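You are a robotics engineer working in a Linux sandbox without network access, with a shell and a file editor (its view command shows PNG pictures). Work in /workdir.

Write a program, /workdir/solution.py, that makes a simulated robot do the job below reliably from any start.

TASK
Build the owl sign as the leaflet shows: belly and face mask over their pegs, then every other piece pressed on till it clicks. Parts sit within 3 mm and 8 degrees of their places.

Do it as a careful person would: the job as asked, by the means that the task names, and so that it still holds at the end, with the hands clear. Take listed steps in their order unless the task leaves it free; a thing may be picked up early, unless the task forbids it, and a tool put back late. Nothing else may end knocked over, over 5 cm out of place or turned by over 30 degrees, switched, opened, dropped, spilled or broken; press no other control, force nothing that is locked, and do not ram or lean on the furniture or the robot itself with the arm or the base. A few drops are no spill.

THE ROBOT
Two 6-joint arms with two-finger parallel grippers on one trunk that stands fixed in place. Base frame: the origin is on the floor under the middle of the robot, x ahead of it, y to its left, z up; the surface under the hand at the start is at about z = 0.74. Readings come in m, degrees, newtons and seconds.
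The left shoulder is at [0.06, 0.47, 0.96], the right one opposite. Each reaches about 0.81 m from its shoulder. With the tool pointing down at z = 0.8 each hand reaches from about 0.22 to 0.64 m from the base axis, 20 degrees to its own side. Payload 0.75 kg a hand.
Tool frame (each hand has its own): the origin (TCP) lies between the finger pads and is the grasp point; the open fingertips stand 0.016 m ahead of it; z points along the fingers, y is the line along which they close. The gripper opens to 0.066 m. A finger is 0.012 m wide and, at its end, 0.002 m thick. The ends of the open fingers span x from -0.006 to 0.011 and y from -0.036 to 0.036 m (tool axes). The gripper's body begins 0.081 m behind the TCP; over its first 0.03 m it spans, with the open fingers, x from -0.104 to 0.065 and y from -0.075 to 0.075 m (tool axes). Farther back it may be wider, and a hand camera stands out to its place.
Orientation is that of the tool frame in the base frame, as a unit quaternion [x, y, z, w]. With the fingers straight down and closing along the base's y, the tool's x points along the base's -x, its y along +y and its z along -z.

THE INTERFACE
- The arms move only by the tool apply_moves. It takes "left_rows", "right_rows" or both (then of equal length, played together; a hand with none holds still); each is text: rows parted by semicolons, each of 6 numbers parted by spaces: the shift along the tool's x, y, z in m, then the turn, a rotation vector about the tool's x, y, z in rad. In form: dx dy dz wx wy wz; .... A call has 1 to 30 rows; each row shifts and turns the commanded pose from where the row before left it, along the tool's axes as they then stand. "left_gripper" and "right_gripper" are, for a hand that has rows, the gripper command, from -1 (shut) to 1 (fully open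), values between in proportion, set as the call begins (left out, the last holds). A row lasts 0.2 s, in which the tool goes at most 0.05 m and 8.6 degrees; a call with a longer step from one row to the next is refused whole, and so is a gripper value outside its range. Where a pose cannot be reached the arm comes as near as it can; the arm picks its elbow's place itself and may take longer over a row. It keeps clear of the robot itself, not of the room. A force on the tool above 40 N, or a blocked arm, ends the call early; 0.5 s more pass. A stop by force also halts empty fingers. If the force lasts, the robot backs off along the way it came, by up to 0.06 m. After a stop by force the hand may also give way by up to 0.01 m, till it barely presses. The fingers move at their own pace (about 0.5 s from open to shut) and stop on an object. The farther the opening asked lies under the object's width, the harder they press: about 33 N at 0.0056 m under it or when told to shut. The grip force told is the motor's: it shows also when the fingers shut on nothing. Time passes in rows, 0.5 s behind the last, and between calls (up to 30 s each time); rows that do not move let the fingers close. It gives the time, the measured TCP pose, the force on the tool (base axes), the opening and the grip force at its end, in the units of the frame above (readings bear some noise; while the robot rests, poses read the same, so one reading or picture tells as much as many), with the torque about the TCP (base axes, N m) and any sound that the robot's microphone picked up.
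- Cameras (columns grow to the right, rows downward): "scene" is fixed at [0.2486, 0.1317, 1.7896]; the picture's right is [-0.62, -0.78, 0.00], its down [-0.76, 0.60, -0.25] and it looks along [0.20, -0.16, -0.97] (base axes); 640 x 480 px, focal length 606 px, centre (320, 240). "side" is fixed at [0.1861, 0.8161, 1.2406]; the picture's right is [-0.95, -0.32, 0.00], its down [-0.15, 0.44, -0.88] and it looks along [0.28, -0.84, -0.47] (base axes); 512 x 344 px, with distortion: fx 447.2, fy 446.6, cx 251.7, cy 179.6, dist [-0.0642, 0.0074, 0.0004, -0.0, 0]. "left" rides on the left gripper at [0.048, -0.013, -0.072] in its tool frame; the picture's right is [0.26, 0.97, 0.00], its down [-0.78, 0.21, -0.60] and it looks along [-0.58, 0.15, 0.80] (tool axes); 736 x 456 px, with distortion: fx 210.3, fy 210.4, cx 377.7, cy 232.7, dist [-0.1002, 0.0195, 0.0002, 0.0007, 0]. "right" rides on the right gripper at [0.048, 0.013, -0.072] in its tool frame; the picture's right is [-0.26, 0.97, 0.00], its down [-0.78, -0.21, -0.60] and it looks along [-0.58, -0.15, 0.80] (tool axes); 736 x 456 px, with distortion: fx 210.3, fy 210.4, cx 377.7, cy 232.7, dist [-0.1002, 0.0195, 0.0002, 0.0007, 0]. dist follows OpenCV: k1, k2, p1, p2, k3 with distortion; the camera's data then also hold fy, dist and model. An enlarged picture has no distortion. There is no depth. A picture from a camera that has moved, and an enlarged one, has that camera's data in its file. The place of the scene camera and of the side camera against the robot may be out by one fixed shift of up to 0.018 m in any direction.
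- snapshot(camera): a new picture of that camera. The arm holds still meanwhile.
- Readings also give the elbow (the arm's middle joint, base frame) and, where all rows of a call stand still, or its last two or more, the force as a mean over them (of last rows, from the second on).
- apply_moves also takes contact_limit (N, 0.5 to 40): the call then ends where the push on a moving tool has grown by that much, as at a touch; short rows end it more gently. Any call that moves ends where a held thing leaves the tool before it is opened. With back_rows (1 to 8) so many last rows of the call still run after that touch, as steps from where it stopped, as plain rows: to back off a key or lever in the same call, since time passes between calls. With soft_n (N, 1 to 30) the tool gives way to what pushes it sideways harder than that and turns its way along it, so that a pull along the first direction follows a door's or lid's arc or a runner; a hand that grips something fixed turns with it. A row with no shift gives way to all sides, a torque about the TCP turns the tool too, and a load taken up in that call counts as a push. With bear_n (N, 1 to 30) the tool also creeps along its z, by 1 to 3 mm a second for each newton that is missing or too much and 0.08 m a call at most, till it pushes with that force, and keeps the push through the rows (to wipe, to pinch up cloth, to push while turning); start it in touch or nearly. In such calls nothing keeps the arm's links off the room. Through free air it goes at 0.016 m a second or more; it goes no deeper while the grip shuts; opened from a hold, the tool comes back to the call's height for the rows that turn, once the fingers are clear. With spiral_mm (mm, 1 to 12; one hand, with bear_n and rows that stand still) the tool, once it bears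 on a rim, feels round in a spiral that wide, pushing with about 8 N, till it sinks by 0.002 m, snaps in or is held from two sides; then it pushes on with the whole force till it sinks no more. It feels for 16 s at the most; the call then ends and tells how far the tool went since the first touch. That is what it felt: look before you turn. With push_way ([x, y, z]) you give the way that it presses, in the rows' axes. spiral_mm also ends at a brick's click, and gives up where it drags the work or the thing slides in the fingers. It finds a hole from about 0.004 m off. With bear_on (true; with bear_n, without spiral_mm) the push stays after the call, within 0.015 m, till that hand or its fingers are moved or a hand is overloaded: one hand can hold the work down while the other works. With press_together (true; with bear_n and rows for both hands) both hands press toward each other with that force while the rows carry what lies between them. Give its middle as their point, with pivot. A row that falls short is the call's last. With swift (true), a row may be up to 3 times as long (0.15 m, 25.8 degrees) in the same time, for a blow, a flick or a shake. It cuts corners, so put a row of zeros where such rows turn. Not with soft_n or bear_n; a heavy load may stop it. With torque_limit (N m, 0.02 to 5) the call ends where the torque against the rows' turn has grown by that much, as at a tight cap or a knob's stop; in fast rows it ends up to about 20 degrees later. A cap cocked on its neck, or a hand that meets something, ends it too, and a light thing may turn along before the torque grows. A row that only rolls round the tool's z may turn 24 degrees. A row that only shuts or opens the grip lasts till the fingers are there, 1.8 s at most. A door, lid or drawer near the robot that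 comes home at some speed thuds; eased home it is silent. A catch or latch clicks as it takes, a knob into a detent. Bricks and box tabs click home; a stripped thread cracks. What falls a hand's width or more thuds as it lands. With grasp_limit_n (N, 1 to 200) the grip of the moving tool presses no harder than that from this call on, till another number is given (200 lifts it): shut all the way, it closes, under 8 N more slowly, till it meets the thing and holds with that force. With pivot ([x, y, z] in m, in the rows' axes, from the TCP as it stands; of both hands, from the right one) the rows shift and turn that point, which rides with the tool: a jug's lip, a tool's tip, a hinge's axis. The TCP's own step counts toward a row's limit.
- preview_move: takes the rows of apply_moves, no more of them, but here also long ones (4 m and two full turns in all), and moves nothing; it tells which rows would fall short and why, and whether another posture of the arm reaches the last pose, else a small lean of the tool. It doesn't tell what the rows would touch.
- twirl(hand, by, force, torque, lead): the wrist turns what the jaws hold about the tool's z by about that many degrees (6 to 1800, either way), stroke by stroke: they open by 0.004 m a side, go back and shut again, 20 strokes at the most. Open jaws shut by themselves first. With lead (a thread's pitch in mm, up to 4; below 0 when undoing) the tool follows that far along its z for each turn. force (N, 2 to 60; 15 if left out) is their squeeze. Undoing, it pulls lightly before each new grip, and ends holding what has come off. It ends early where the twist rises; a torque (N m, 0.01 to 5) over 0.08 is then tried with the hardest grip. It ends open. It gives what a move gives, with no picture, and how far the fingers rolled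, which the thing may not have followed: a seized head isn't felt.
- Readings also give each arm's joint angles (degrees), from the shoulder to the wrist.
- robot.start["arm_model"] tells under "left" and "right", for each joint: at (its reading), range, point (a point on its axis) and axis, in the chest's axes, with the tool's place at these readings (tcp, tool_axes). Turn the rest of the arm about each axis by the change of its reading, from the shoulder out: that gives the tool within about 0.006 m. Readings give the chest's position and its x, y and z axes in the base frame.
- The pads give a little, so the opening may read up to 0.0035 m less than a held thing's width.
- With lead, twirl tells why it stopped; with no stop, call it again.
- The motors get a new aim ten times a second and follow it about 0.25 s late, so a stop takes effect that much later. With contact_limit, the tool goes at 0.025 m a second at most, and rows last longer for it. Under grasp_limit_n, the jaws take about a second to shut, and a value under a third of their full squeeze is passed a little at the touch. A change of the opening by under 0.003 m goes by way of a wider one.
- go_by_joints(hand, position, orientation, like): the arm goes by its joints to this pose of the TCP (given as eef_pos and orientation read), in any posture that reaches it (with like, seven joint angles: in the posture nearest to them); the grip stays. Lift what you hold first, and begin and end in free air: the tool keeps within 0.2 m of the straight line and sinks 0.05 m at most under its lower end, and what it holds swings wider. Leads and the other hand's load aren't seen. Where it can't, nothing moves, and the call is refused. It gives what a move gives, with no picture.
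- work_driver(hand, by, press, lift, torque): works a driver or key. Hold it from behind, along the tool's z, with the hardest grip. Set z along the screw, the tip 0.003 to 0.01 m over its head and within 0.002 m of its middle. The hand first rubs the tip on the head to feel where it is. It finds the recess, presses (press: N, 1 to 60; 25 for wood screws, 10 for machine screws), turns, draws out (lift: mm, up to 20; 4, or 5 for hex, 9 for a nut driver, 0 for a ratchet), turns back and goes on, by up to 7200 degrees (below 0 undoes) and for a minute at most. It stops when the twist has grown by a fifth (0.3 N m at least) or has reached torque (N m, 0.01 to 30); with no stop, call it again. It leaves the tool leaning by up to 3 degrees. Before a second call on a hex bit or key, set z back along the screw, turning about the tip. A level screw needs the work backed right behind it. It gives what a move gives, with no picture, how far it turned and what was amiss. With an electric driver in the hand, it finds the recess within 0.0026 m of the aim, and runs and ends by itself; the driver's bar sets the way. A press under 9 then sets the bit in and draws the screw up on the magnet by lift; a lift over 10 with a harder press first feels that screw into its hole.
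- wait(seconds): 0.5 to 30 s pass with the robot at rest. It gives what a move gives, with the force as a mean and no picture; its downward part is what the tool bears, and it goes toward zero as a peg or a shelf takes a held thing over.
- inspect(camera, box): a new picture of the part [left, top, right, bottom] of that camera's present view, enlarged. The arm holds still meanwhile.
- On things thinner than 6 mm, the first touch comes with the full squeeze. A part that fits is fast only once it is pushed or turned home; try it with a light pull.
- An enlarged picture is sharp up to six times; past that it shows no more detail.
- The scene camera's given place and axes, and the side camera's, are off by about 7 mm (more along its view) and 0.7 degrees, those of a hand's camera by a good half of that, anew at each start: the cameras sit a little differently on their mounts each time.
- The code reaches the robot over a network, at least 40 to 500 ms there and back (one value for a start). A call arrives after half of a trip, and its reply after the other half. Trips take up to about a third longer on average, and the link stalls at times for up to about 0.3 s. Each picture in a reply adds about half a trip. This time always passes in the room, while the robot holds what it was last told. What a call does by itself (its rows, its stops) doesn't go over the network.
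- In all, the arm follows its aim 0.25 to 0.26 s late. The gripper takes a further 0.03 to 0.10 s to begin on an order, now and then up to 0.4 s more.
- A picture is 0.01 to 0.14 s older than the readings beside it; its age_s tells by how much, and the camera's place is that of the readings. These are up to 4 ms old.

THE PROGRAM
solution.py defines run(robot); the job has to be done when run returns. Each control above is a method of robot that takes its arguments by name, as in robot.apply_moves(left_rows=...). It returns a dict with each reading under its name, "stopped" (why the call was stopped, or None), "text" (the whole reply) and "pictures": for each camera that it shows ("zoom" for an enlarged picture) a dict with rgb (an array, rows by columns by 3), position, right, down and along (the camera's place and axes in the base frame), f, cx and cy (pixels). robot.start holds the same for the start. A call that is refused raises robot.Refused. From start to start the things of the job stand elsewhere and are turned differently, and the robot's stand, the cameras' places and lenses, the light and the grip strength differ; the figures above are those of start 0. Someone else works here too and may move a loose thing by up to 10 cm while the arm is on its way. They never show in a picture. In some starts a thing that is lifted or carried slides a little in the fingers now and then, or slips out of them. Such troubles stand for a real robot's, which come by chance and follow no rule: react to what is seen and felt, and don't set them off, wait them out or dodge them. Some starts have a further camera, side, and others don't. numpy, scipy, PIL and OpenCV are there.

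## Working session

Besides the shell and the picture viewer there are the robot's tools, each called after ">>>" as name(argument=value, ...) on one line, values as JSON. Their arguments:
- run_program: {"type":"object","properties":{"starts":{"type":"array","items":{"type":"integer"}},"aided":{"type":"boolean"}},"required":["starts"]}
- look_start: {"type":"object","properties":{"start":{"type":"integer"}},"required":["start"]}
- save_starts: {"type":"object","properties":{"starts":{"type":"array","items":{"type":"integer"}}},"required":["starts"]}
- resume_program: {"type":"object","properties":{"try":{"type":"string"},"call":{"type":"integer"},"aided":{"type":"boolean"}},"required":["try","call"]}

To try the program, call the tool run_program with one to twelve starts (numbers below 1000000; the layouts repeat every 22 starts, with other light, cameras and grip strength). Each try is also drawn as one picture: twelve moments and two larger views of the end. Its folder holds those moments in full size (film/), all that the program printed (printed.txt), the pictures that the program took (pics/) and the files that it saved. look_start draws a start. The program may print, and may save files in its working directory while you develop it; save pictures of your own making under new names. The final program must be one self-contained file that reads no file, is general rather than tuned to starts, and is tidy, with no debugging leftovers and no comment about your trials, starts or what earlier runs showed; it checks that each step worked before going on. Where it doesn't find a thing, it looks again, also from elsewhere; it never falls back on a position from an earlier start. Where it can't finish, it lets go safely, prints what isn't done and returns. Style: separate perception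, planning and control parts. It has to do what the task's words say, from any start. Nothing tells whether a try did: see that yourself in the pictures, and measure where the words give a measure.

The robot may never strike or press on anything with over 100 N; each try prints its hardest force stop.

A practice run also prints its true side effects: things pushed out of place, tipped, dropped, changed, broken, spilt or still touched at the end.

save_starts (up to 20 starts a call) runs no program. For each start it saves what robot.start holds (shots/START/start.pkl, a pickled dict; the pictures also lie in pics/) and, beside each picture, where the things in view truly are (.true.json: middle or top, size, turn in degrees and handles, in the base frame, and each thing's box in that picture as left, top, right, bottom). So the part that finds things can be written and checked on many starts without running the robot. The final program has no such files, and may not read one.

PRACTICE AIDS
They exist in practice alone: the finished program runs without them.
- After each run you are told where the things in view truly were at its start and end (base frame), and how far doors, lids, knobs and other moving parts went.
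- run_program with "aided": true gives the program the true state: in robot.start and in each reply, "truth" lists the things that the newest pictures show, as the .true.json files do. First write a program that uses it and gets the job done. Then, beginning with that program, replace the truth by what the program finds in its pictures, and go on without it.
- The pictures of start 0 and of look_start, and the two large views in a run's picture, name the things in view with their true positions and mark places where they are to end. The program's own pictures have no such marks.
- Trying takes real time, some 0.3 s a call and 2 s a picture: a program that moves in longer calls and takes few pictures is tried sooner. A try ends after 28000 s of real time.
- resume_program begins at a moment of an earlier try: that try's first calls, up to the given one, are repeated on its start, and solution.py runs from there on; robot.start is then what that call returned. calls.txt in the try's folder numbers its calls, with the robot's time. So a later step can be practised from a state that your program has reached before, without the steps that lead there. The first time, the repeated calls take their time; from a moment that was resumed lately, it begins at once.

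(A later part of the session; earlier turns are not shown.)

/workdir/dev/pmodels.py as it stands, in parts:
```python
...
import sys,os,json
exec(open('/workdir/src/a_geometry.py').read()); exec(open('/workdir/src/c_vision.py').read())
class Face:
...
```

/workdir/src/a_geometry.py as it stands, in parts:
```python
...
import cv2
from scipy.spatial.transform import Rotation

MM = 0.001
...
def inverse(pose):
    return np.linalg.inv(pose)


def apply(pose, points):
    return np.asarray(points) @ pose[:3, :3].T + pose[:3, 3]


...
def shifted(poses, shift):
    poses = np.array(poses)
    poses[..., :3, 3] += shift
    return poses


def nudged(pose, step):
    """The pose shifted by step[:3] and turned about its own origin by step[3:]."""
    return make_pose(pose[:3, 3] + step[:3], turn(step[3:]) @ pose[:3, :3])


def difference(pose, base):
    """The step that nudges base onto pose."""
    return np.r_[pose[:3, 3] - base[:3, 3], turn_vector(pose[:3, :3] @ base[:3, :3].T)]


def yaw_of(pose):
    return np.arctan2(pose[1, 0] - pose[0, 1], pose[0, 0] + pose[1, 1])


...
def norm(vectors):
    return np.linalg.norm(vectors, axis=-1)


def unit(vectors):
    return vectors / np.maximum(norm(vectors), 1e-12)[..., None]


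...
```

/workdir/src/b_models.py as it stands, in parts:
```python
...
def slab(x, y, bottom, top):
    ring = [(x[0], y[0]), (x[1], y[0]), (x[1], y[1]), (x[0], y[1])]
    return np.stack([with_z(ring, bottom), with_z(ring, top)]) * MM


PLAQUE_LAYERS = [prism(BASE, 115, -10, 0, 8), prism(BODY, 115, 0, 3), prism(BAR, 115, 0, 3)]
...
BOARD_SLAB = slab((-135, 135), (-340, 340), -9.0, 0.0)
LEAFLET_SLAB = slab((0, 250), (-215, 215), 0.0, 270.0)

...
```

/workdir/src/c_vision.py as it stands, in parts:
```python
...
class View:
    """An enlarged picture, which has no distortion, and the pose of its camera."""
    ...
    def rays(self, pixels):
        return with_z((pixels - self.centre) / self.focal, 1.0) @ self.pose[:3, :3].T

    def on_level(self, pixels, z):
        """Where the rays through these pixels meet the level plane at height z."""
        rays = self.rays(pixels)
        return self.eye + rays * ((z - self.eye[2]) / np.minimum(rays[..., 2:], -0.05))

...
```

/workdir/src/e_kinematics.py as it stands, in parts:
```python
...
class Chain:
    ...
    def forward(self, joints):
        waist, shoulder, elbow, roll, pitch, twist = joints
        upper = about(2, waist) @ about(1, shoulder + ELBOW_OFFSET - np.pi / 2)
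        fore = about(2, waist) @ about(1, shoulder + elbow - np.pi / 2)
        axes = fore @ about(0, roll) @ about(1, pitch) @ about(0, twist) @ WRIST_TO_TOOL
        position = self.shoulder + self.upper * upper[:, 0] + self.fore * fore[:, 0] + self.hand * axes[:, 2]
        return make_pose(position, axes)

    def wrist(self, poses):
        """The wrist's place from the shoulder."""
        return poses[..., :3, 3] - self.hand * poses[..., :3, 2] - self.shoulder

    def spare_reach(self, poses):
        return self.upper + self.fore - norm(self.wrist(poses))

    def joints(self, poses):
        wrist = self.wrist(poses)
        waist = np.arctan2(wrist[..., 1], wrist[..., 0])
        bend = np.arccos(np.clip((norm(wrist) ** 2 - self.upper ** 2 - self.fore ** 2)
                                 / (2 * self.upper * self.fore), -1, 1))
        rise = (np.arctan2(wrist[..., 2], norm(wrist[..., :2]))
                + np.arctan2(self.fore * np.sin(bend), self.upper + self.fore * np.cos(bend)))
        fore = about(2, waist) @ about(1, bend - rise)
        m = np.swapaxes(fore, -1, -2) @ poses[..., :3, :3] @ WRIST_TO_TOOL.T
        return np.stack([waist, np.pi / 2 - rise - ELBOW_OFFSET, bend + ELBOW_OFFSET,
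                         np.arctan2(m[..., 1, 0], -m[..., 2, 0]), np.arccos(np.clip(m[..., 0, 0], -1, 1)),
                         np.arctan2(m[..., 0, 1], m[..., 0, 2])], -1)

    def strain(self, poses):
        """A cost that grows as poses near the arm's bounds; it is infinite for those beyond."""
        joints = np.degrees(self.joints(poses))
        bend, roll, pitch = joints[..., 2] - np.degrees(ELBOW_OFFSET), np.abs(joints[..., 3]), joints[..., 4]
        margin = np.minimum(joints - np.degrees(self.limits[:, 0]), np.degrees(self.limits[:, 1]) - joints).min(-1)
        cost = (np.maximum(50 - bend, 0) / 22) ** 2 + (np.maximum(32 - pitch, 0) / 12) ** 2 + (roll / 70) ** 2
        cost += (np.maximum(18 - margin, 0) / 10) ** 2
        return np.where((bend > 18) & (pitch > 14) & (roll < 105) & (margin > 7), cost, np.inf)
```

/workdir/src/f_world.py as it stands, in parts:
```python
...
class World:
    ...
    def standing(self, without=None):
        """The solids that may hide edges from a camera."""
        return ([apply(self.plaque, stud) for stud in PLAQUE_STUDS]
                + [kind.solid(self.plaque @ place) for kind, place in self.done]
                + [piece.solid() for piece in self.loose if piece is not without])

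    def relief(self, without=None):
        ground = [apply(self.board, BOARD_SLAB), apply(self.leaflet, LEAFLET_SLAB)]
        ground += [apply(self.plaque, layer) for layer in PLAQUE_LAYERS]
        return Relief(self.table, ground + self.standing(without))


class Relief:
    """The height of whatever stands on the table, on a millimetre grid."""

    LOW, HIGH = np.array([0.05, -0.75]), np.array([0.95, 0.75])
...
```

```bash
cd /workdir && cat dev/lib.py dev/exp_base.py dev/t13.py dev/t3.py dev/t11.py dev/exp6.py dev/plot.py dev/mont.py dev/lay.py; python3 dev/lay.py
```

```text
import sys,glob,pickle,time,json
for f in sorted(glob.glob('/workdir/src/*.py')): exec(compile(open(f).read(),f,'exec'))
np.set_printoptions(precision=2,suppress=True,linewidth=200)
sys.path.insert(0,'/workdir/dev')
from mont import mont
def draw(view,m,pose,blocked=None,reach=.001,im=None):
    if im is None: im=view.rgb.astype(np.uint8)[:,:,::-1].copy()
    e=Edges(view,view.blocked if blocked is None else blocked,m,pose,reach)
    if not len(e.index): return im
    r=e.misses(pose); px=view.project(apply(pose,e.points))
    for p,a,b,s in zip(px,r,e.strength,e.scale):
        cv2.circle(im,tuple(np.rint(p*16).astype(int).tolist()),20,(0,255,0) if abs(a)<max(1,.00025*s) and b>.3 else (0,0,255),-1,cv2.LINE_AA,4)
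    return im
def rpose(r,h): return make_pose(r[h+'_eef_pos'],Rotation.from_quat(r[h+'_orientation']).as_matrix())
def dd(a,b):
    d=difference(a,b); return np.r_[d[:3]*1e3,np.degrees(d[3:])]
def to_view(d):
    v=View.__new__(View); v.__dict__.update(d); v.rgb=v.rgb.astype(np.float32); return v
def load_mosaic(f):
    d,t=pickle.load(open(f,'rb')); return to_view(d),t

import pickle
np.set_printoptions(precision=2,suppress=True,linewidth=200)
LOG=[]
def read_pose(r,h): return make_pose(r[h+'_eef_pos'],Rotation.from_quat(r[h+'_orientation']).as_matrix())
class XArm:
    def __init__(s,robot,h):
        s.robot,s.h=robot,h; s.aim=read_pose(robot.start,h); s.K=Chain(robot.start['arm_model'][h],robot.start['chest position']); s.r=robot.start
    def rows(s,T,n=None,rest=0):
        d=difference(T,s.aim)
        n=n or int(max(norm(d[:3])/.04,np.degrees(norm(d[3:]))/8))+1
        P=[nudged(s.aim,d*k/n) for k in range(n+1)]
        R=[inverse(a)@b for a,b in zip(P,P[1:])]+[np.eye(4)]*rest
        return ';'.join(' '.join('%.6f'%v for v in np.r_[m[:3,3],turn_vector(m[:3,:3])]) for m in R)
    def mv(s,T,tag='',n=None,rest=0,grip=None,**k):
        if grip is not None: k[s.h+'_gripper']=grip
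        s.r=s.robot.apply_moves(**{s.h+'_rows':s.rows(T,n,rest)},**k); s.aim=T
        s.note(tag); return s.r
    def note(s,tag):
        P=read_pose(s.r,s.h); LOG.append(dict(tag=tag,h=s.h,aim=s.aim,r=s.r))
        extra=[l for l in s.r['text'].split('\n') if not l.startswith(('left_','right_','time','chest')) and 'joints allow' not in l]
        if tag: F.write(f"{tag:8s} t {s.r['time']} p {P[:3,3]*1e3} err {(P[:3,3]-s.aim[:3,3])*1e3} dq {np.degrees(s.K.joints(P)-s.K.joints(s.aim))} F {s.r[s.h+'_ft_force']} w {s.r[s.h+'_gripper_width']} {extra}\n")
    def look(s,box,tag,cam=None):
        z=s.robot.inspect(camera=cam or s.h,box=box); LOG.append(dict(tag=tag,h=s.h,aim=s.aim,r=s.r,z=z['pictures']['zoom'],zr={k:v for k,v in z.items() if k!='pictures'})); return View(z['pictures']['zoom'])
F=open('out.txt','w')
def TP(x,y,z,heading,lean): return make_pose((x,y,z),tool_axes(np.radians(heading),np.radians(lean)))
exec(open('/workdir/dev/lib.py').read())
class FakeArm:
    def __init__(s,S,h):
        s.side=h; s.chain=Chain(S['arm_model'][h],S['chest position']); s.mount=inverse(rpose(S,h))@View(S['pictures'][h]).given_pose; s.strain=s.chain.strain
def truth_world(n):
    T={}
    for cam in ('scene','side','left','right'):
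        for t in json.load(open(f'/workdir/shots/{n}/pics/000_{cam}.true.json'))['things']: T[(t['name'],tuple(t['centre']))]=t
    T=list(T.values()); g=lambda s:[t for t in T if s in t['name']]
    p,b=g('plaque')[0],g('board')[0]; lf=g('leaflet')
    W=World(flat_pose(*p['centre'][:2],.759,np.radians(p['yaw'])),flat_pose(*b['centre'][:2],.749,np.radians(b['yaw']+90)),flat_pose(lf[0]['centre'][0]-.085,lf[0]['centre'][1],.74,0) if lf else flat_pose(b['centre'][0]+.23,0,.74))
    for k in KINDS:
        for t in g(k.name):
            c=np.array(t['centre']); loc=apply(inverse(W.board),c); out=np.array([np.sign(loc[0]),0,0]) if abs(loc[0])-.135>abs(loc[1])-.34 else np.array([0,np.sign(loc[1]),0])
            R=turn(np.cross(UP,W.board[:3,:3]@out)*np.radians(t['tilt'] if t['tilt']<80 else 0))@turn(UP*np.radians(t['yaw']))
            W.loose.append(Piece(k,make_pose(c-R@np.r_[(k.ring.min(0)+k.ring.max(0))[:2]/2,-.005],R)))
    return W
if __name__=='__main__':
  for n in (map(int,sys.argv[1:]) if len(sys.argv)>1 else range(22)):
    S=pickle.load(open(f'shots/{n}/start.pkl','rb')); arms=[FakeArm(S,h) for h in('left','right')]; W=truth_world(n); s=''; t0=time.time()
    for k,place in STEPS:
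        c=[p for p in W.loose if p.kind is k]
        if not c: continue
        P=Planner(W,arms,c[0],place); b=P.pick()
        if b.arm is None: s+=f"**{k.name[:6]} NONE pick{min(P.picking(a)[1].min() for a in arms):.0f} place{min(v.min() for v in P.onward_costs.values()):.0f}** "
        else:
            G=inverse(c[0].pose)@b.pose; direct=P.placing_cost(b.arm,G[None],np.array([b.width]))[0]
            s+=f"{k.name[:3]}:{b.arm.side[0]}{b.cost:.0f}{'' if direct<b.cost else 'R'}({np.degrees(np.arcsin(-G[2,0])):.0f}) "
        W.loose.remove(c[0]); W.done.append((k,place))
    print(n,s,f'{time.time()-t0:.1f}s')
exec(open('/workdir/dev/lib.py').read())
from scipy.optimize import least_squares
OUT=pickle.load(open('dev/hand.pkl','rb'))
for st in (0,21):
    S=pickle.load(open(f'shots/{st}/start.pkl','rb')); K=Chain(S['arm_model']['left'],S['chest position'])
    D=[o for o in OUT if o[0]==st][:15]
    def run(name,f,n,pri):
        def res(v):
            R=[]
            for _,tag,T,Tt,M,aim,s in D:
                M2=nudged(M,v[:6]); d=dd(f(T,v[6:])@M2@inverse(M),Tt); R.append(d*[1,1,1,3,3,3])
            return np.r_[np.ravel(R),v/np.r_[[.004]*3,[.007]*3,pri]*.3]
        r=least_squares(res,np.zeros(6+n),x_scale=.01)
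        e=r.fun[:len(D)*6].reshape(-1,6)/[1,1,1,3,3,3]
        print(st,name,'rms',np.sqrt((e**2).mean(0)),'mount',r.x[:3]*1e3,np.degrees(r.x[3:6]),'par',r.x[6:]*57.3)
    run('const',lambda T,v:nudged(T,v),6,[.02]*3+[.1]*3)
    run('joints',lambda T,v:nudged(K.forward(K.joints(T)+v[:6]),np.r_[v[6:9],0,0,v[9]]),10,[.1]*6+[.002]*3+[.01])
    def base(T,v):
        B=make_pose(K.shoulder); return nudged(B,v[:6])@inverse(B)@K.forward(K.joints(T)+v[6:12])
    run('base+j',base,12,[.03]*3+[.05]*3+[.05]*6)
    run('const+j',lambda T,v:nudged(K.forward(K.joints(T)+v[6:12]),v[:6]),12,[.02]*3+[.1]*3+[.02]*6)
exec(open('/workdir/dev/lib.py').read())
ims=[]
for f in sorted(glob.glob('runs/011*/mosaic.pkl')):
    v,T=load_mosaic(f); t0=time.time()
    tp=[t for t in T if 'plaque' in t['name']][0]; P=flat_pose(*tp['centre'][:2],.759,np.radians(tp['yaw']))
    fp=find_plaque(v,.759); print(f[14:17],end='')
    v.pose=flat_pose(*P[:3,3],yaw_of(fp.pose))@inverse(fp.pose)@v.pose
    B=find_board(v,.749); tb=[t for t in json.load(open(f'shots/{int(f[14:17])%22}/pics/000_scene.true.json'))['things'] if 'board' in t['name']][0]; ('board',dd(B,flat_pose(*tb['centre'][:2],.749,np.radians(tb['yaw']+90)))[[0,1,5]])
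    Lf=find_leaflet(v,.74); t0=time.time()
    ok=lambda p:BASE(apply(inverse(P),p)[:2]/MM)>0 and LEAFLET(apply(inverse(Lf),p)[:2]/MM)>0
    R=find_pieces(KINDS,v,.756,ok); s=''
    for m,k,p in R:
        c=apply(p,np.r_[(k.ring.min(0)+k.ring.max(0))[:2]/2,-.005])
        t=min([t for t in T if k.name in t['name']],key=lambda t:norm(c-t['centre']))
        e=(c-t['centre'])*1e3; dy=np.degrees(wrapped(yaw_of(p)-np.radians(t['yaw'])))*(k is not EYE); ti=np.degrees(tilt_of(p))
        bad=norm(e[:2])>9 or abs(dy)>6 or abs(ti-t['tilt'])>12 or m<.7
        s+=f"{k.name[:6]} {m:.2f}"+(f" **{e.round()} yaw{dy:.0f} tilt{ti:.0f}/{t['tilt']} " if bad else '')+'; '
    print('   ',len(R),s)
def run(robot):
    A=XArm(robot,'left'); R=XArm(robot,'right'); R.mv(TP(.25,-.53,1.02,0,0)); A.mv(TP(.25,.53,1.02,0,0))
    c=Camera(robot,'scene'); P=np.array([(x,y,.75) for x in(.2,.8) for y in(-.52,.52)])
    v=c.mosaic(apply(inverse(c.lens.given_pose),P),2.2)
    d=dict(v.__dict__); d['rgb']=d['rgb'].astype(np.uint8)
    pickle.dump((d,robot.snapshot(camera='scene')['truth']),open('mosaic.pkl','wb'))
import cv2,numpy as np
def plot(series,xl,yl,size=(300,170),title='',grid=.5,lines=False):
    im=np.full((size[1],size[0],3),255,np.uint8)
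    px=lambda x,y:(int((x-xl[0])/(xl[1]-xl[0])*size[0]),int((yl[1]-y)/(yl[1]-yl[0])*size[1]))
    for g in np.arange(-40,40)*grid:
        c=(150,)*3 if g==0 else (225,)*3
        if not lines: cv2.line(im,px(g,yl[0]),px(g,yl[1]),c)
        cv2.line(im,px(xl[0],g),px(xl[1],g),c)
    for x,y,c in series:
        P=[px(a,b) for a,b in zip(x,y)]
        for p in P: cv2.circle(im,p,2,c,-1)
        if lines:
            for a,b in zip(P,P[1:]): cv2.line(im,a,b,c)
    cv2.putText(im,title,(3,12),0,.4,(0,0,0)); cv2.rectangle(im,(0,0),(size[0]-1,size[1]-1),(0,0,0)); return im
import cv2,sys,numpy as np
def mont(files,out,cols=3,size=None):
    ims=[cv2.imread(f) if isinstance(f,str) else f for f in files]
    if size is None: size=(max(i.shape[1] for i in ims),max(i.shape[0] for i in ims))
    res=[]
    for i in ims:
        s=min(size[0]/i.shape[1],size[1]/i.shape[0])
        if s!=1: i=cv2.resize(i,None,fx=s,fy=s,interpolation=cv2.INTER_AREA if s<1 else cv2.INTER_CUBIC)
        c=np.zeros((size[1],size[0],3),np.uint8); c[:i.shape[0],:i.shape[1]]=i[:size[1],:size[0]]; res.append(c)
    while len(res)%cols: res.append(np.zeros_like(res[0]))
    cv2.imwrite(out,np.vstack([np.hstack(res[k:k+cols]) for k in range(0,len(res),cols)]))
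if __name__=='__main__':
    a=sys.argv
    size=None
    if 'x' in a[3] and a[3].replace('x','').isdigit(): size=tuple(map(int,a.pop(3).split('x')))
    mont(a[3:],a[1],int(a[2]),size)
import json,numpy as np
PL={'belly':(0,-36),'face mask':(0,46),'left wing':(-36,-27),'right wing':(36,-27),'beak':(0,22),'eye':(0,46),'moon':(84,78),'branch':(0,-89)}
SH=np.array([[.06,.47],[.06,-.47]])
for n in range(22):
    T={}
    for cam in ('scene','side','left','right'):
        try: d=json.load(open(f'/workdir/shots/{n}/pics/000_{cam}.true.json'))
        except: continue
        for t in d['things']: T[(t['name'],tuple(t['centre']))]=t
    T=list(T.values()); p=[t for t in T if 'plaque' in t['name']][0]; a=np.radians(p['yaw']); R=np.array([[np.cos(a),-np.sin(a)],[np.sin(a),np.cos(a)]])
    s=f"{n:2d} P({p['centre'][0]:.2f},{p['centre'][1]:.2f},{p['yaw']:4.0f}) "
    for t in sorted(T,key=lambda t:t['name']):
        k=t['name'][4:]
        if k in PL:
            g=np.array(p['centre'][:2])+R@np.array(PL[k])/1e3
            d0=np.linalg.norm(SH-t['centre'][:2],axis=1); d1=np.linalg.norm(SH-g,axis=1); h=np.argmin(np.maximum(d0,d1))
            s+=f"{k[:2]+k[-1]}:{'LR'[h]}{d0[h]*100:.0f}/{d1[h]*100:.0f}{'t%d'%t['tilt'] if t['tilt']>3 else ''} "
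    print(s)
 0 P(0.37,0.02, -93) bek:R47/59 bey:L56/53 brh:R57/54 eye:R37/60 eye:R51/60 fak:L39/58 leg:L60/50 mon:L48/66 rig:R40/53 
 1 P(0.48,-0.08, -91) bek:R64/59 bey:L68/67t11 brh:R28/51t6 eye:R41/60 eye:R51/60 fak:L53/72 leg:L46/65 mon:R66/58 rig:R37/53t17 
 2 P(0.49,0.03, -90) bek:R42/67 bey:L37/59 brh:R61/60t9 eye:R32/69 eye:R52/69 fak:L60/65 leg:L48/57 mon:R72/65t17 rig:R51/61 
 3 P(0.53,-0.02, -89) bek:R51/66 bey:L41/66t20 brh:R61/58t9 eye:R40/68 eye:R35/68t28 fak:L47/71 leg:L41/64t15 mon:L68/79 rig:R38/60t8 
 4 P(0.49,-0.04,  -2) bek:R46/63 bey:L57/69 brh:R33/55t23 eye:R54/65 eye:R52/65 fak:L37/63 leg:L39/66t11 mon:L61/68 rig:R62/62t10 
 5 P(0.48,0.08, -89) bek:L60/59t90 bey:L29/55 brh:R56/64 eye:L71/60 eye:R51/72 fak:L65/60 leg:L53/53 mon:L43/69 rig:R39/64t9 
 6 P(0.46,-0.07, -91) bek:R60/58 bey:L50/65 brh:R42/51t39 eye:R45/60 eye:R62/60t27 fak:L57/70 leg:L44/63t12 mon:L71/79 rig:R49/52 
 7 P(0.52,0.01,  -5) bek:R39/68 bey:R56/64 brh:R46/60 eye:R57/70 eye:R34/70 fak:L58/62 leg:L46/64 mon:L48/68 rig:R43/67 
 8 P(0.49,0.03, -90) bek:L70/63 bey:L40/59t17 brh:R55/60 eye:R34/69 eye:R49/69 fak:L58/65t9 leg:L47/57 mon:L49/73 rig:R40/61 
 9 P(0.43,-0.11,  62) bek:R60/51 bey:R69/53 brh:R58/55t7 eye:R36/51 eye:R66/51t25 fak:L44/65 leg:L72/73t11 mon:L44/58 rig:R40/56t12 
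10 P(0.37,0.07,   6) bek:R32/64 bey:L54/53 brh:R51/56 eye:R46/66 eye:R42/66 fak:L56/46 leg:L68/51 mon:L69/49 rig:R69/63 
11 P(0.50,0.03, -89) bek:R42/68 bey:L53/59 brh:R54/61 eye:R50/70 eye:R33/70 fak:L61/65 leg:L58/57t14 mon:L46/73 rig:R44/62 
12 P(0.49,-0.03, -90) bek:R53/63 bey:L47/63t11 brh:R39/56 eye:R71/65 eye:R54/65 fak:L66/69t8 leg:L54/61 mon:R73/62 rig:R58/57 
13 P(0.52,0.02,-179) bek:L63/65 bey:L41/61t11 brh:R59/74 eye:R54/64 eye:R56/64 fak:L57/67 leg:L47/64t11 mon:L58/64t29 rig:R47/67 
14 P(0.49,0.03, -90) bek:R40/67 bey:L44/59 brh:R55/60 eye:R69/69 eye:R37/69 fak:L55/65 leg:L40/57 mon:L67/73t20 rig:R50/61 
15 P(0.46,-0.09, -92) bek:R66/57 bey:L49/67 brh:R48/49 eye:R67/58 eye:R35/58 fak:L69/72 leg:L49/65 mon:L53/81 rig:R48/51 
16 P(0.49,0.03, -90) bek:R59/67 bey:L48/59 brh:R54/60 eye:L60/65 eye:R36/69 fak:L40/65t7 leg:L39/57 mon:L69/73 rig:R55/61 
17 P(0.42,-0.01, 170) bek:R32/56t38 bey:L72/57 brh:R50/66 eye:R49/54 eye:R61/54 fak:L64/63 leg:L41/61 mon:L45/60 rig:R29/59 
18 P(0.54,0.03, -90) bek:R59/70 bey:L39/63 brh:R72/63 eye:R54/72 eye:R33/72 fak:L61/69 leg:L58/61 mon:L58/77 rig:R37/64 
19 P(0.54,-0.03, -90) bek:R42/67t40 bey:L42/66 brh:R56/59 eye:R69/69 eye:R43/69 fak:L68/72t10 leg:L48/64 mon:L56/80 rig:R39/61 
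20 P(0.41,0.04,  -2) bek:R49/64 bey:L33/58 brh:R36/54 eye:R67/66 eye:R43/66t19 fak:L62/52t11 leg:L46/55t10 mon:L50/56 rig:R44/62 
21 P(0.48,0.03, -90) bek:R41/67t36 bey:L37/58 brh:R61/60 eye:R58/68 eye:R47/68 fak:L55/64 leg:L58/56 mon:R66/65 rig:R34/61t27 
```

View /workdir/start0/pics/000_scene.png

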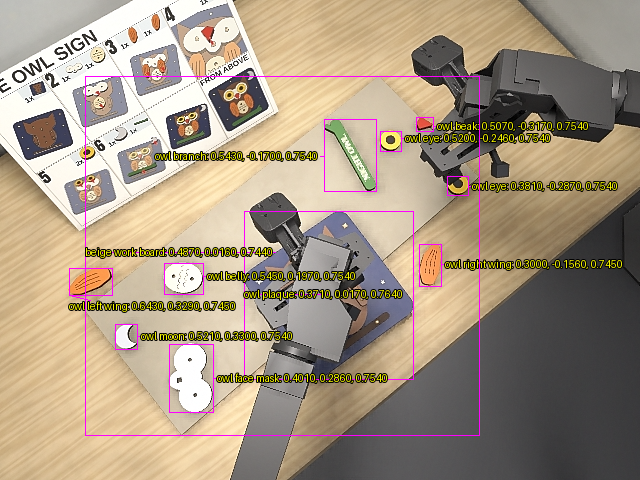

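View /workdir/start0/pics/000_side.png

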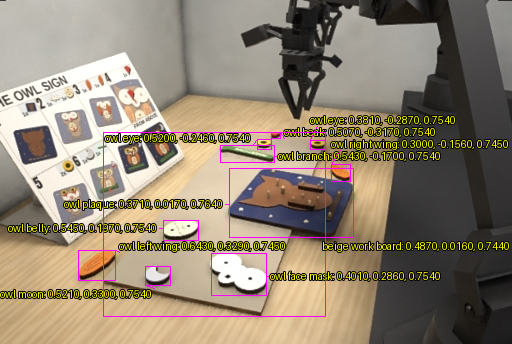

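```bash
cd /workdir && python3 - <<'E'
import re
s=open('src/e_kinematics.py').read()
s=s.replace('''    def wrist(self, poses):
        """The wrist's place from the shoulder."""
        return poses[..., :3, 3] - self.hand * poses[..., :3, 2] - self.shoulder

    def spare_reach(self, poses):
        return self.upper + self.fore - norm(self.wrist(poses))

    def joints(self, poses):
        wrist = self.wrist(poses)
''','''    def joints(self, poses):
        wrist = poses[..., :3, 3] - self.hand * poses[..., :3, 2] - self.shoulder
''')
s=s.replace('''    def strain(self, poses):
        """A cost that grows as poses near the arm's bounds; it is infinite for those beyond."""
        joints = np.degrees(self.joints(poses))
''','''    def strain(self, joints):
        """A cost that grows as postures near the arm's bounds; it is infinite for those beyond."""
        joints = np.degrees(joints)
''')
s+='''

class Calibration:
    """The errors of an arm's joint readings, base and camera mount, learnt from views of the plaque."""

    SPREAD = np.r_[np.radians([1.5, 0.7, 0.7, 4, 4, 4]), [20 * MM] * 3, [4 * MM] * 3, np.radians([0.4] * 3)]
    NOISE = np.r_[[0.4 * MM] * 3, np.radians([0.12] * 3)]

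    def __init__(self, chain, given_mount):
        self.chain, self.given_mount = chain, given_mount
        self.errors, self.sightings = np.zeros(15), []

    @property
    def mount(self):
        return nudged(self.given_mount, self.errors[9:])

    def tool(self, joints):
        """Where the tool is at these joint readings."""
        return shifted(self.chain.forward(joints + self.errors[:6]), self.errors[6:9])

    def joints(self, poses):
        """What the joints read when the tool is at these poses."""
        return self.chain.joints(shifted(poses, -self.errors[6:9])) - self.errors[:6]

    def learn(self, joints, seen, plaque):
        """Add a sighting of the plaque in the camera's frame. Returns the worst misfit, in units of the noise."""
        self.sightings.append((joints, seen, plaque))

        def misfits(scaled):
            self.errors = scaled * self.SPREAD
            gaps = [difference(self.tool(q) @ self.mount @ local, known) for q, local, known in self.sightings]
            return np.r_[np.ravel(gaps / self.NOISE), scaled]
        return np.abs(misfits(least_squares(misfits, self.errors / self.SPREAD).x)).max()
'''
open('src/e_kinematics.py','w').write(s)
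s=open('src/a_geometry.py').read()
s=s.replace("from scipy.spatial.transform import Rotation","from scipy.ndimage import maximum_filter1d\nfrom scipy.optimize import least_squares\nfrom scipy.spatial.transform import Rotation")
s=s.replace('''def yaw_of(pose):''','''def turned_about(poses, vectors, points):
    """Each pose turned by its rotation vector about its point."""
    turns = Rotation.from_rotvec(vectors).as_matrix()
    poses = np.array(poses)
    poses[..., :3, 3] = points + np.einsum("...ij,...j->...i", turns, poses[..., :3, 3] - points)
    poses[..., :3, :3] = turns @ poses[..., :3, :3]
    return poses


def yaw_of(pose):''')
open('src/a_geometry.py','w').write(s)
s=open('src/f_world.py').read()
s=s.replace('''    def relief(self, without=None):
        ground = [apply(self.board, BOARD_SLAB), apply(self.leaflet, LEAFLET_SLAB)]
        ground += [apply(self.plaque, layer) for layer in PLAQUE_LAYERS]
        return Relief(self.table, ground + self.standing(without))
''','''    def relief(self, without=None):
        ground = [apply(self.board, BOARD_SLAB)] + [apply(self.plaque, layer) for layer in PLAQUE_LAYERS]
        return Relief(self.table, ground + self.standing(without))

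    def leaflet_gap(self, points):
        """How far the nearest of each set of points stays from the leaflet, which leans back."""
        x, y, z = np.moveaxis(apply(inverse(self.leaflet), points), -1, 0)
        return np.maximum(LEAFLET_SLOPE * z - x, np.abs(y) - LEAFLET_HALF_WIDTH).min(-1)
''')
open('src/f_world.py','w').write(s)
s=open('src/b_models.py').read()
s=s.replace("LEAFLET_SLAB = slab((0, 250), (-215, 215), 0.0, 270.0)","LEAFLET_HALF_WIDTH, LEAFLET_SLOPE = 0.215, 0.3")
open('src/b_models.py','w').write(s)
s=open('dev/t13.py').read()
s=s.replace("s.strain=s.chain.strain","s.strain=lambda P:s.chain.strain(s.chain.joints(P))")
open('dev/t13.py','w').write(s)
E
python3 - <<'E'
import json,pickle
d=json.load(open('/workdir/shots/0/pics/000_side.true.json'))
for t in d['things']:
    if 'leaf' in t['name'] or 'plaque' in t['name'] or 'beak' in t['name']: print(t)
S=pickle.load(open('/workdir/shots/0/start.pkl','rb'))
print(S['arm_model']['left']['range']); print({k:v for k,v in S.items() if k not in('pictures','arm_model','text')})
E
sed -n 1,40p dev/leaf.py; grep -h -i "sound\|click\|heard" -r runs/*/out.txt runs/*/printed.txt | head
```

```text
{'name': 'owl plaque', 'centre': [0.371, 0.017, 0.764], 'size': [0.216, 0.22, 0.031], 'yaw': -93.0, 'tilt': 0, 'foot_top_z': [0.749, 0.78], 'box': [229, 168, 353, 237]}
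{'name': 'owl beak', 'centre': [0.507, -0.317, 0.754], 'size': [0.023, 0.029, 0.01], 'yaw': -47.0, 'tilt': 0, 'foot_top_z': [0.749, 0.759], 'box': [271, 132, 280, 138]}
[[-175.0, 175.0], [-104.0, 70.0], [0.0, 0.0], [2.0, 178.0], [-175.0, 175.0], [-105.0, 126.0], [-175.0, 175.0]]
{'stopped': None, 'time': 0.0, 'left_eef_pos': [0.3468, 0.0586, 0.98], 'left_orientation': [0.003, 1.0, 0.007, -0.006], 'left_ft_force': [0.4, -0.2, 0.2], 'left_ft_torque': [0.03, 0.0, 0.03], 'left_gripper_width': 0.066, 'left_grip_force': 0.1, 'left_joint angles': [55.1, 30.9, 0.0, 60.4, 0.1, 89.7, 54.7], 'left_elbow': [0.1753, 0.3014, 1.1879], 'right_eef_pos': [0.3651, -0.2015, 1.0448], 'right_orientation': [-0.002, 1.0, -0.005, -0.005], 'right_ft_force': [-0.7, 0.6, -0.4], 'right_ft_torque': [0.03, -0.03, -0.01], 'right_gripper_width': 0.0661, 'right_grip_force': 0.1, 'right_joint angles': [41.3, 9.8, 0.0, 80.4, 0.0, 90.7, 41.1], 'right_elbow': [0.1389, -0.396, 1.2467], 'chest position': [-0.0001, 0.0, 0.9599], 'chest axes': [[1.0, 0.0, 0.0], [0.0, 1.0, 0.0], [0.0, 0.0, 1.0]]}
exec(open('/workdir/dev/pmodels.py').read())
im=cv2.imread('runs/004_start6/pics/005_zoom.png')
px=np.array([[319,173],[403.5,198],[289.5,221.5],[448,303],[266.5,276],[429,345]],np.float32)
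mm=np.array([[-85,85],[0,99],[-88,20],[90,12],[-82,-50],[86,-40]],np.float32)
g=im.astype(np.float32)[:,:,2]
for k,p in enumerate(px):
    for _ in range(3):
        x,y=np.rint(p).astype(int); w=g[y-6:y+7,x-6:x+7]; w=np.maximum(w-110,0); Y,X=np.mgrid[y-6:y+7,x-6:x+7]
        if w.sum()>0: p=np.array([(w*X).sum()/w.sum(),(w*Y).sum()/w.sum()])
    px[k]=p
print(px)
S=4.0
dst=np.c_[(mm[:,0]+120)*S,(120-mm[:,1])*S].astype(np.float32)
H,_=cv2.findHomography(px,dst); print(cv2.perspectiveTransform(px[None],H)[0]-dst)
px[5]=cv2.perspectiveTransform(np.array([[[793,633]]],np.float32),np.linalg.inv(H))[0,0]
for k,p in enumerate(px):
    for _ in range(3):
        x,y=np.rint(p).astype(int); w=g[y-6:y+7,x-6:x+7]; w=np.maximum(w-110,0); Y,X=np.mgrid[y-6:y+7,x-6:x+7]
        if w.sum()>0: p=np.array([(w*X).sum()/w.sum(),(w*Y).sum()/w.sum()])
    px[k]=p
H,_=cv2.findHomography(px,dst); print(cv2.perspectiveTransform(px[None],H)[0]-dst)
out=cv2.warpPerspective(im,H,(960,960),flags=cv2.INTER_CUBIC)
def dr(kind,x,y,yaw=0,c=(255,255,0)):
    p=PAR['wing' if kind=='lwing' else kind]
    for f in faces(kind,p):
        for b in outlines(f.edge,115,1.5):
            q=apply(flat_pose(x,y,0,np.radians(yaw)),with_z(b,0.))[:,:2]
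            for a in q: cv2.circle(out,(int((a[0]+120)*S*16),int((120-a[1])*S*16)),14,c,-1,cv2.LINE_AA,4)
dr('plaque',0,0);dr('mask',0,46);dr('belly',0,-36);dr('eye',29,46);dr('eye',-29,46);dr('beak',0,24)
dr('wing',37,-27);dr('lwing',-37,-27);dr('branch',-8,-89);dr('moon',82,80)
cv2.imwrite('view/a.png',out)
from scipy.optimize import least_squares
out=cv2.warpPerspective(im,H,(960,960),flags=cv2.INTER_CUBIC)
f=out.astype(np.float32)
def fitk(kind,x,y,seed):
    p=PAR['wing' if kind=='lwing' else kind]; sh=faces(kind,p)[0].shape
    c=f[int((120-seed[1])*S),int((seed[0]+120)*S)]
    m=(np.linalg.norm(f-c,axis=-1)<(22 if kind=='branch' else 55)).astype(np.uint8)
    n,lab=cv2.connectedComponents(m); m=(lab==lab[int((120-seed[1])*S),int((seed[0]+120)*S)]).astype(np.uint8)
    ct=max(cv2.findContours(m,cv2.RETR_EXTERNAL,cv2.CHAIN_APPROX_NONE)[0],key=len)[:,0]
```

```bash
cd /workdir && python3 - <<'E'
exec(open('/workdir/dev/lib.py').read())
S=pickle.load(open('shots/0/start.pkl','rb')); p=S['pictures']['side']; v=View(p)
K=np.array([[p['f'],0,p['cx']],[0,p['fy'],p['cy']],[0,0,1]])
px=cv2.undistortPoints(np.array([[[139,48]],[[184,171]],[[68,245]]],np.float32),K,np.array(p['dist']),P=K)[:,0]
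br,bl=v.on_level(px[1:],.745); e=unit(bl-br); r=v.rays(px[0]); t=((br-v.eye)@e)/(r@e); print(br*1e3,bl*1e3,(v.eye+t*r)*1e3)
E
```

```text
[659.08 -60.3  745.  ] [728.29 288.16 745.  ] [ 761.93  -80.73 1033.86]
```

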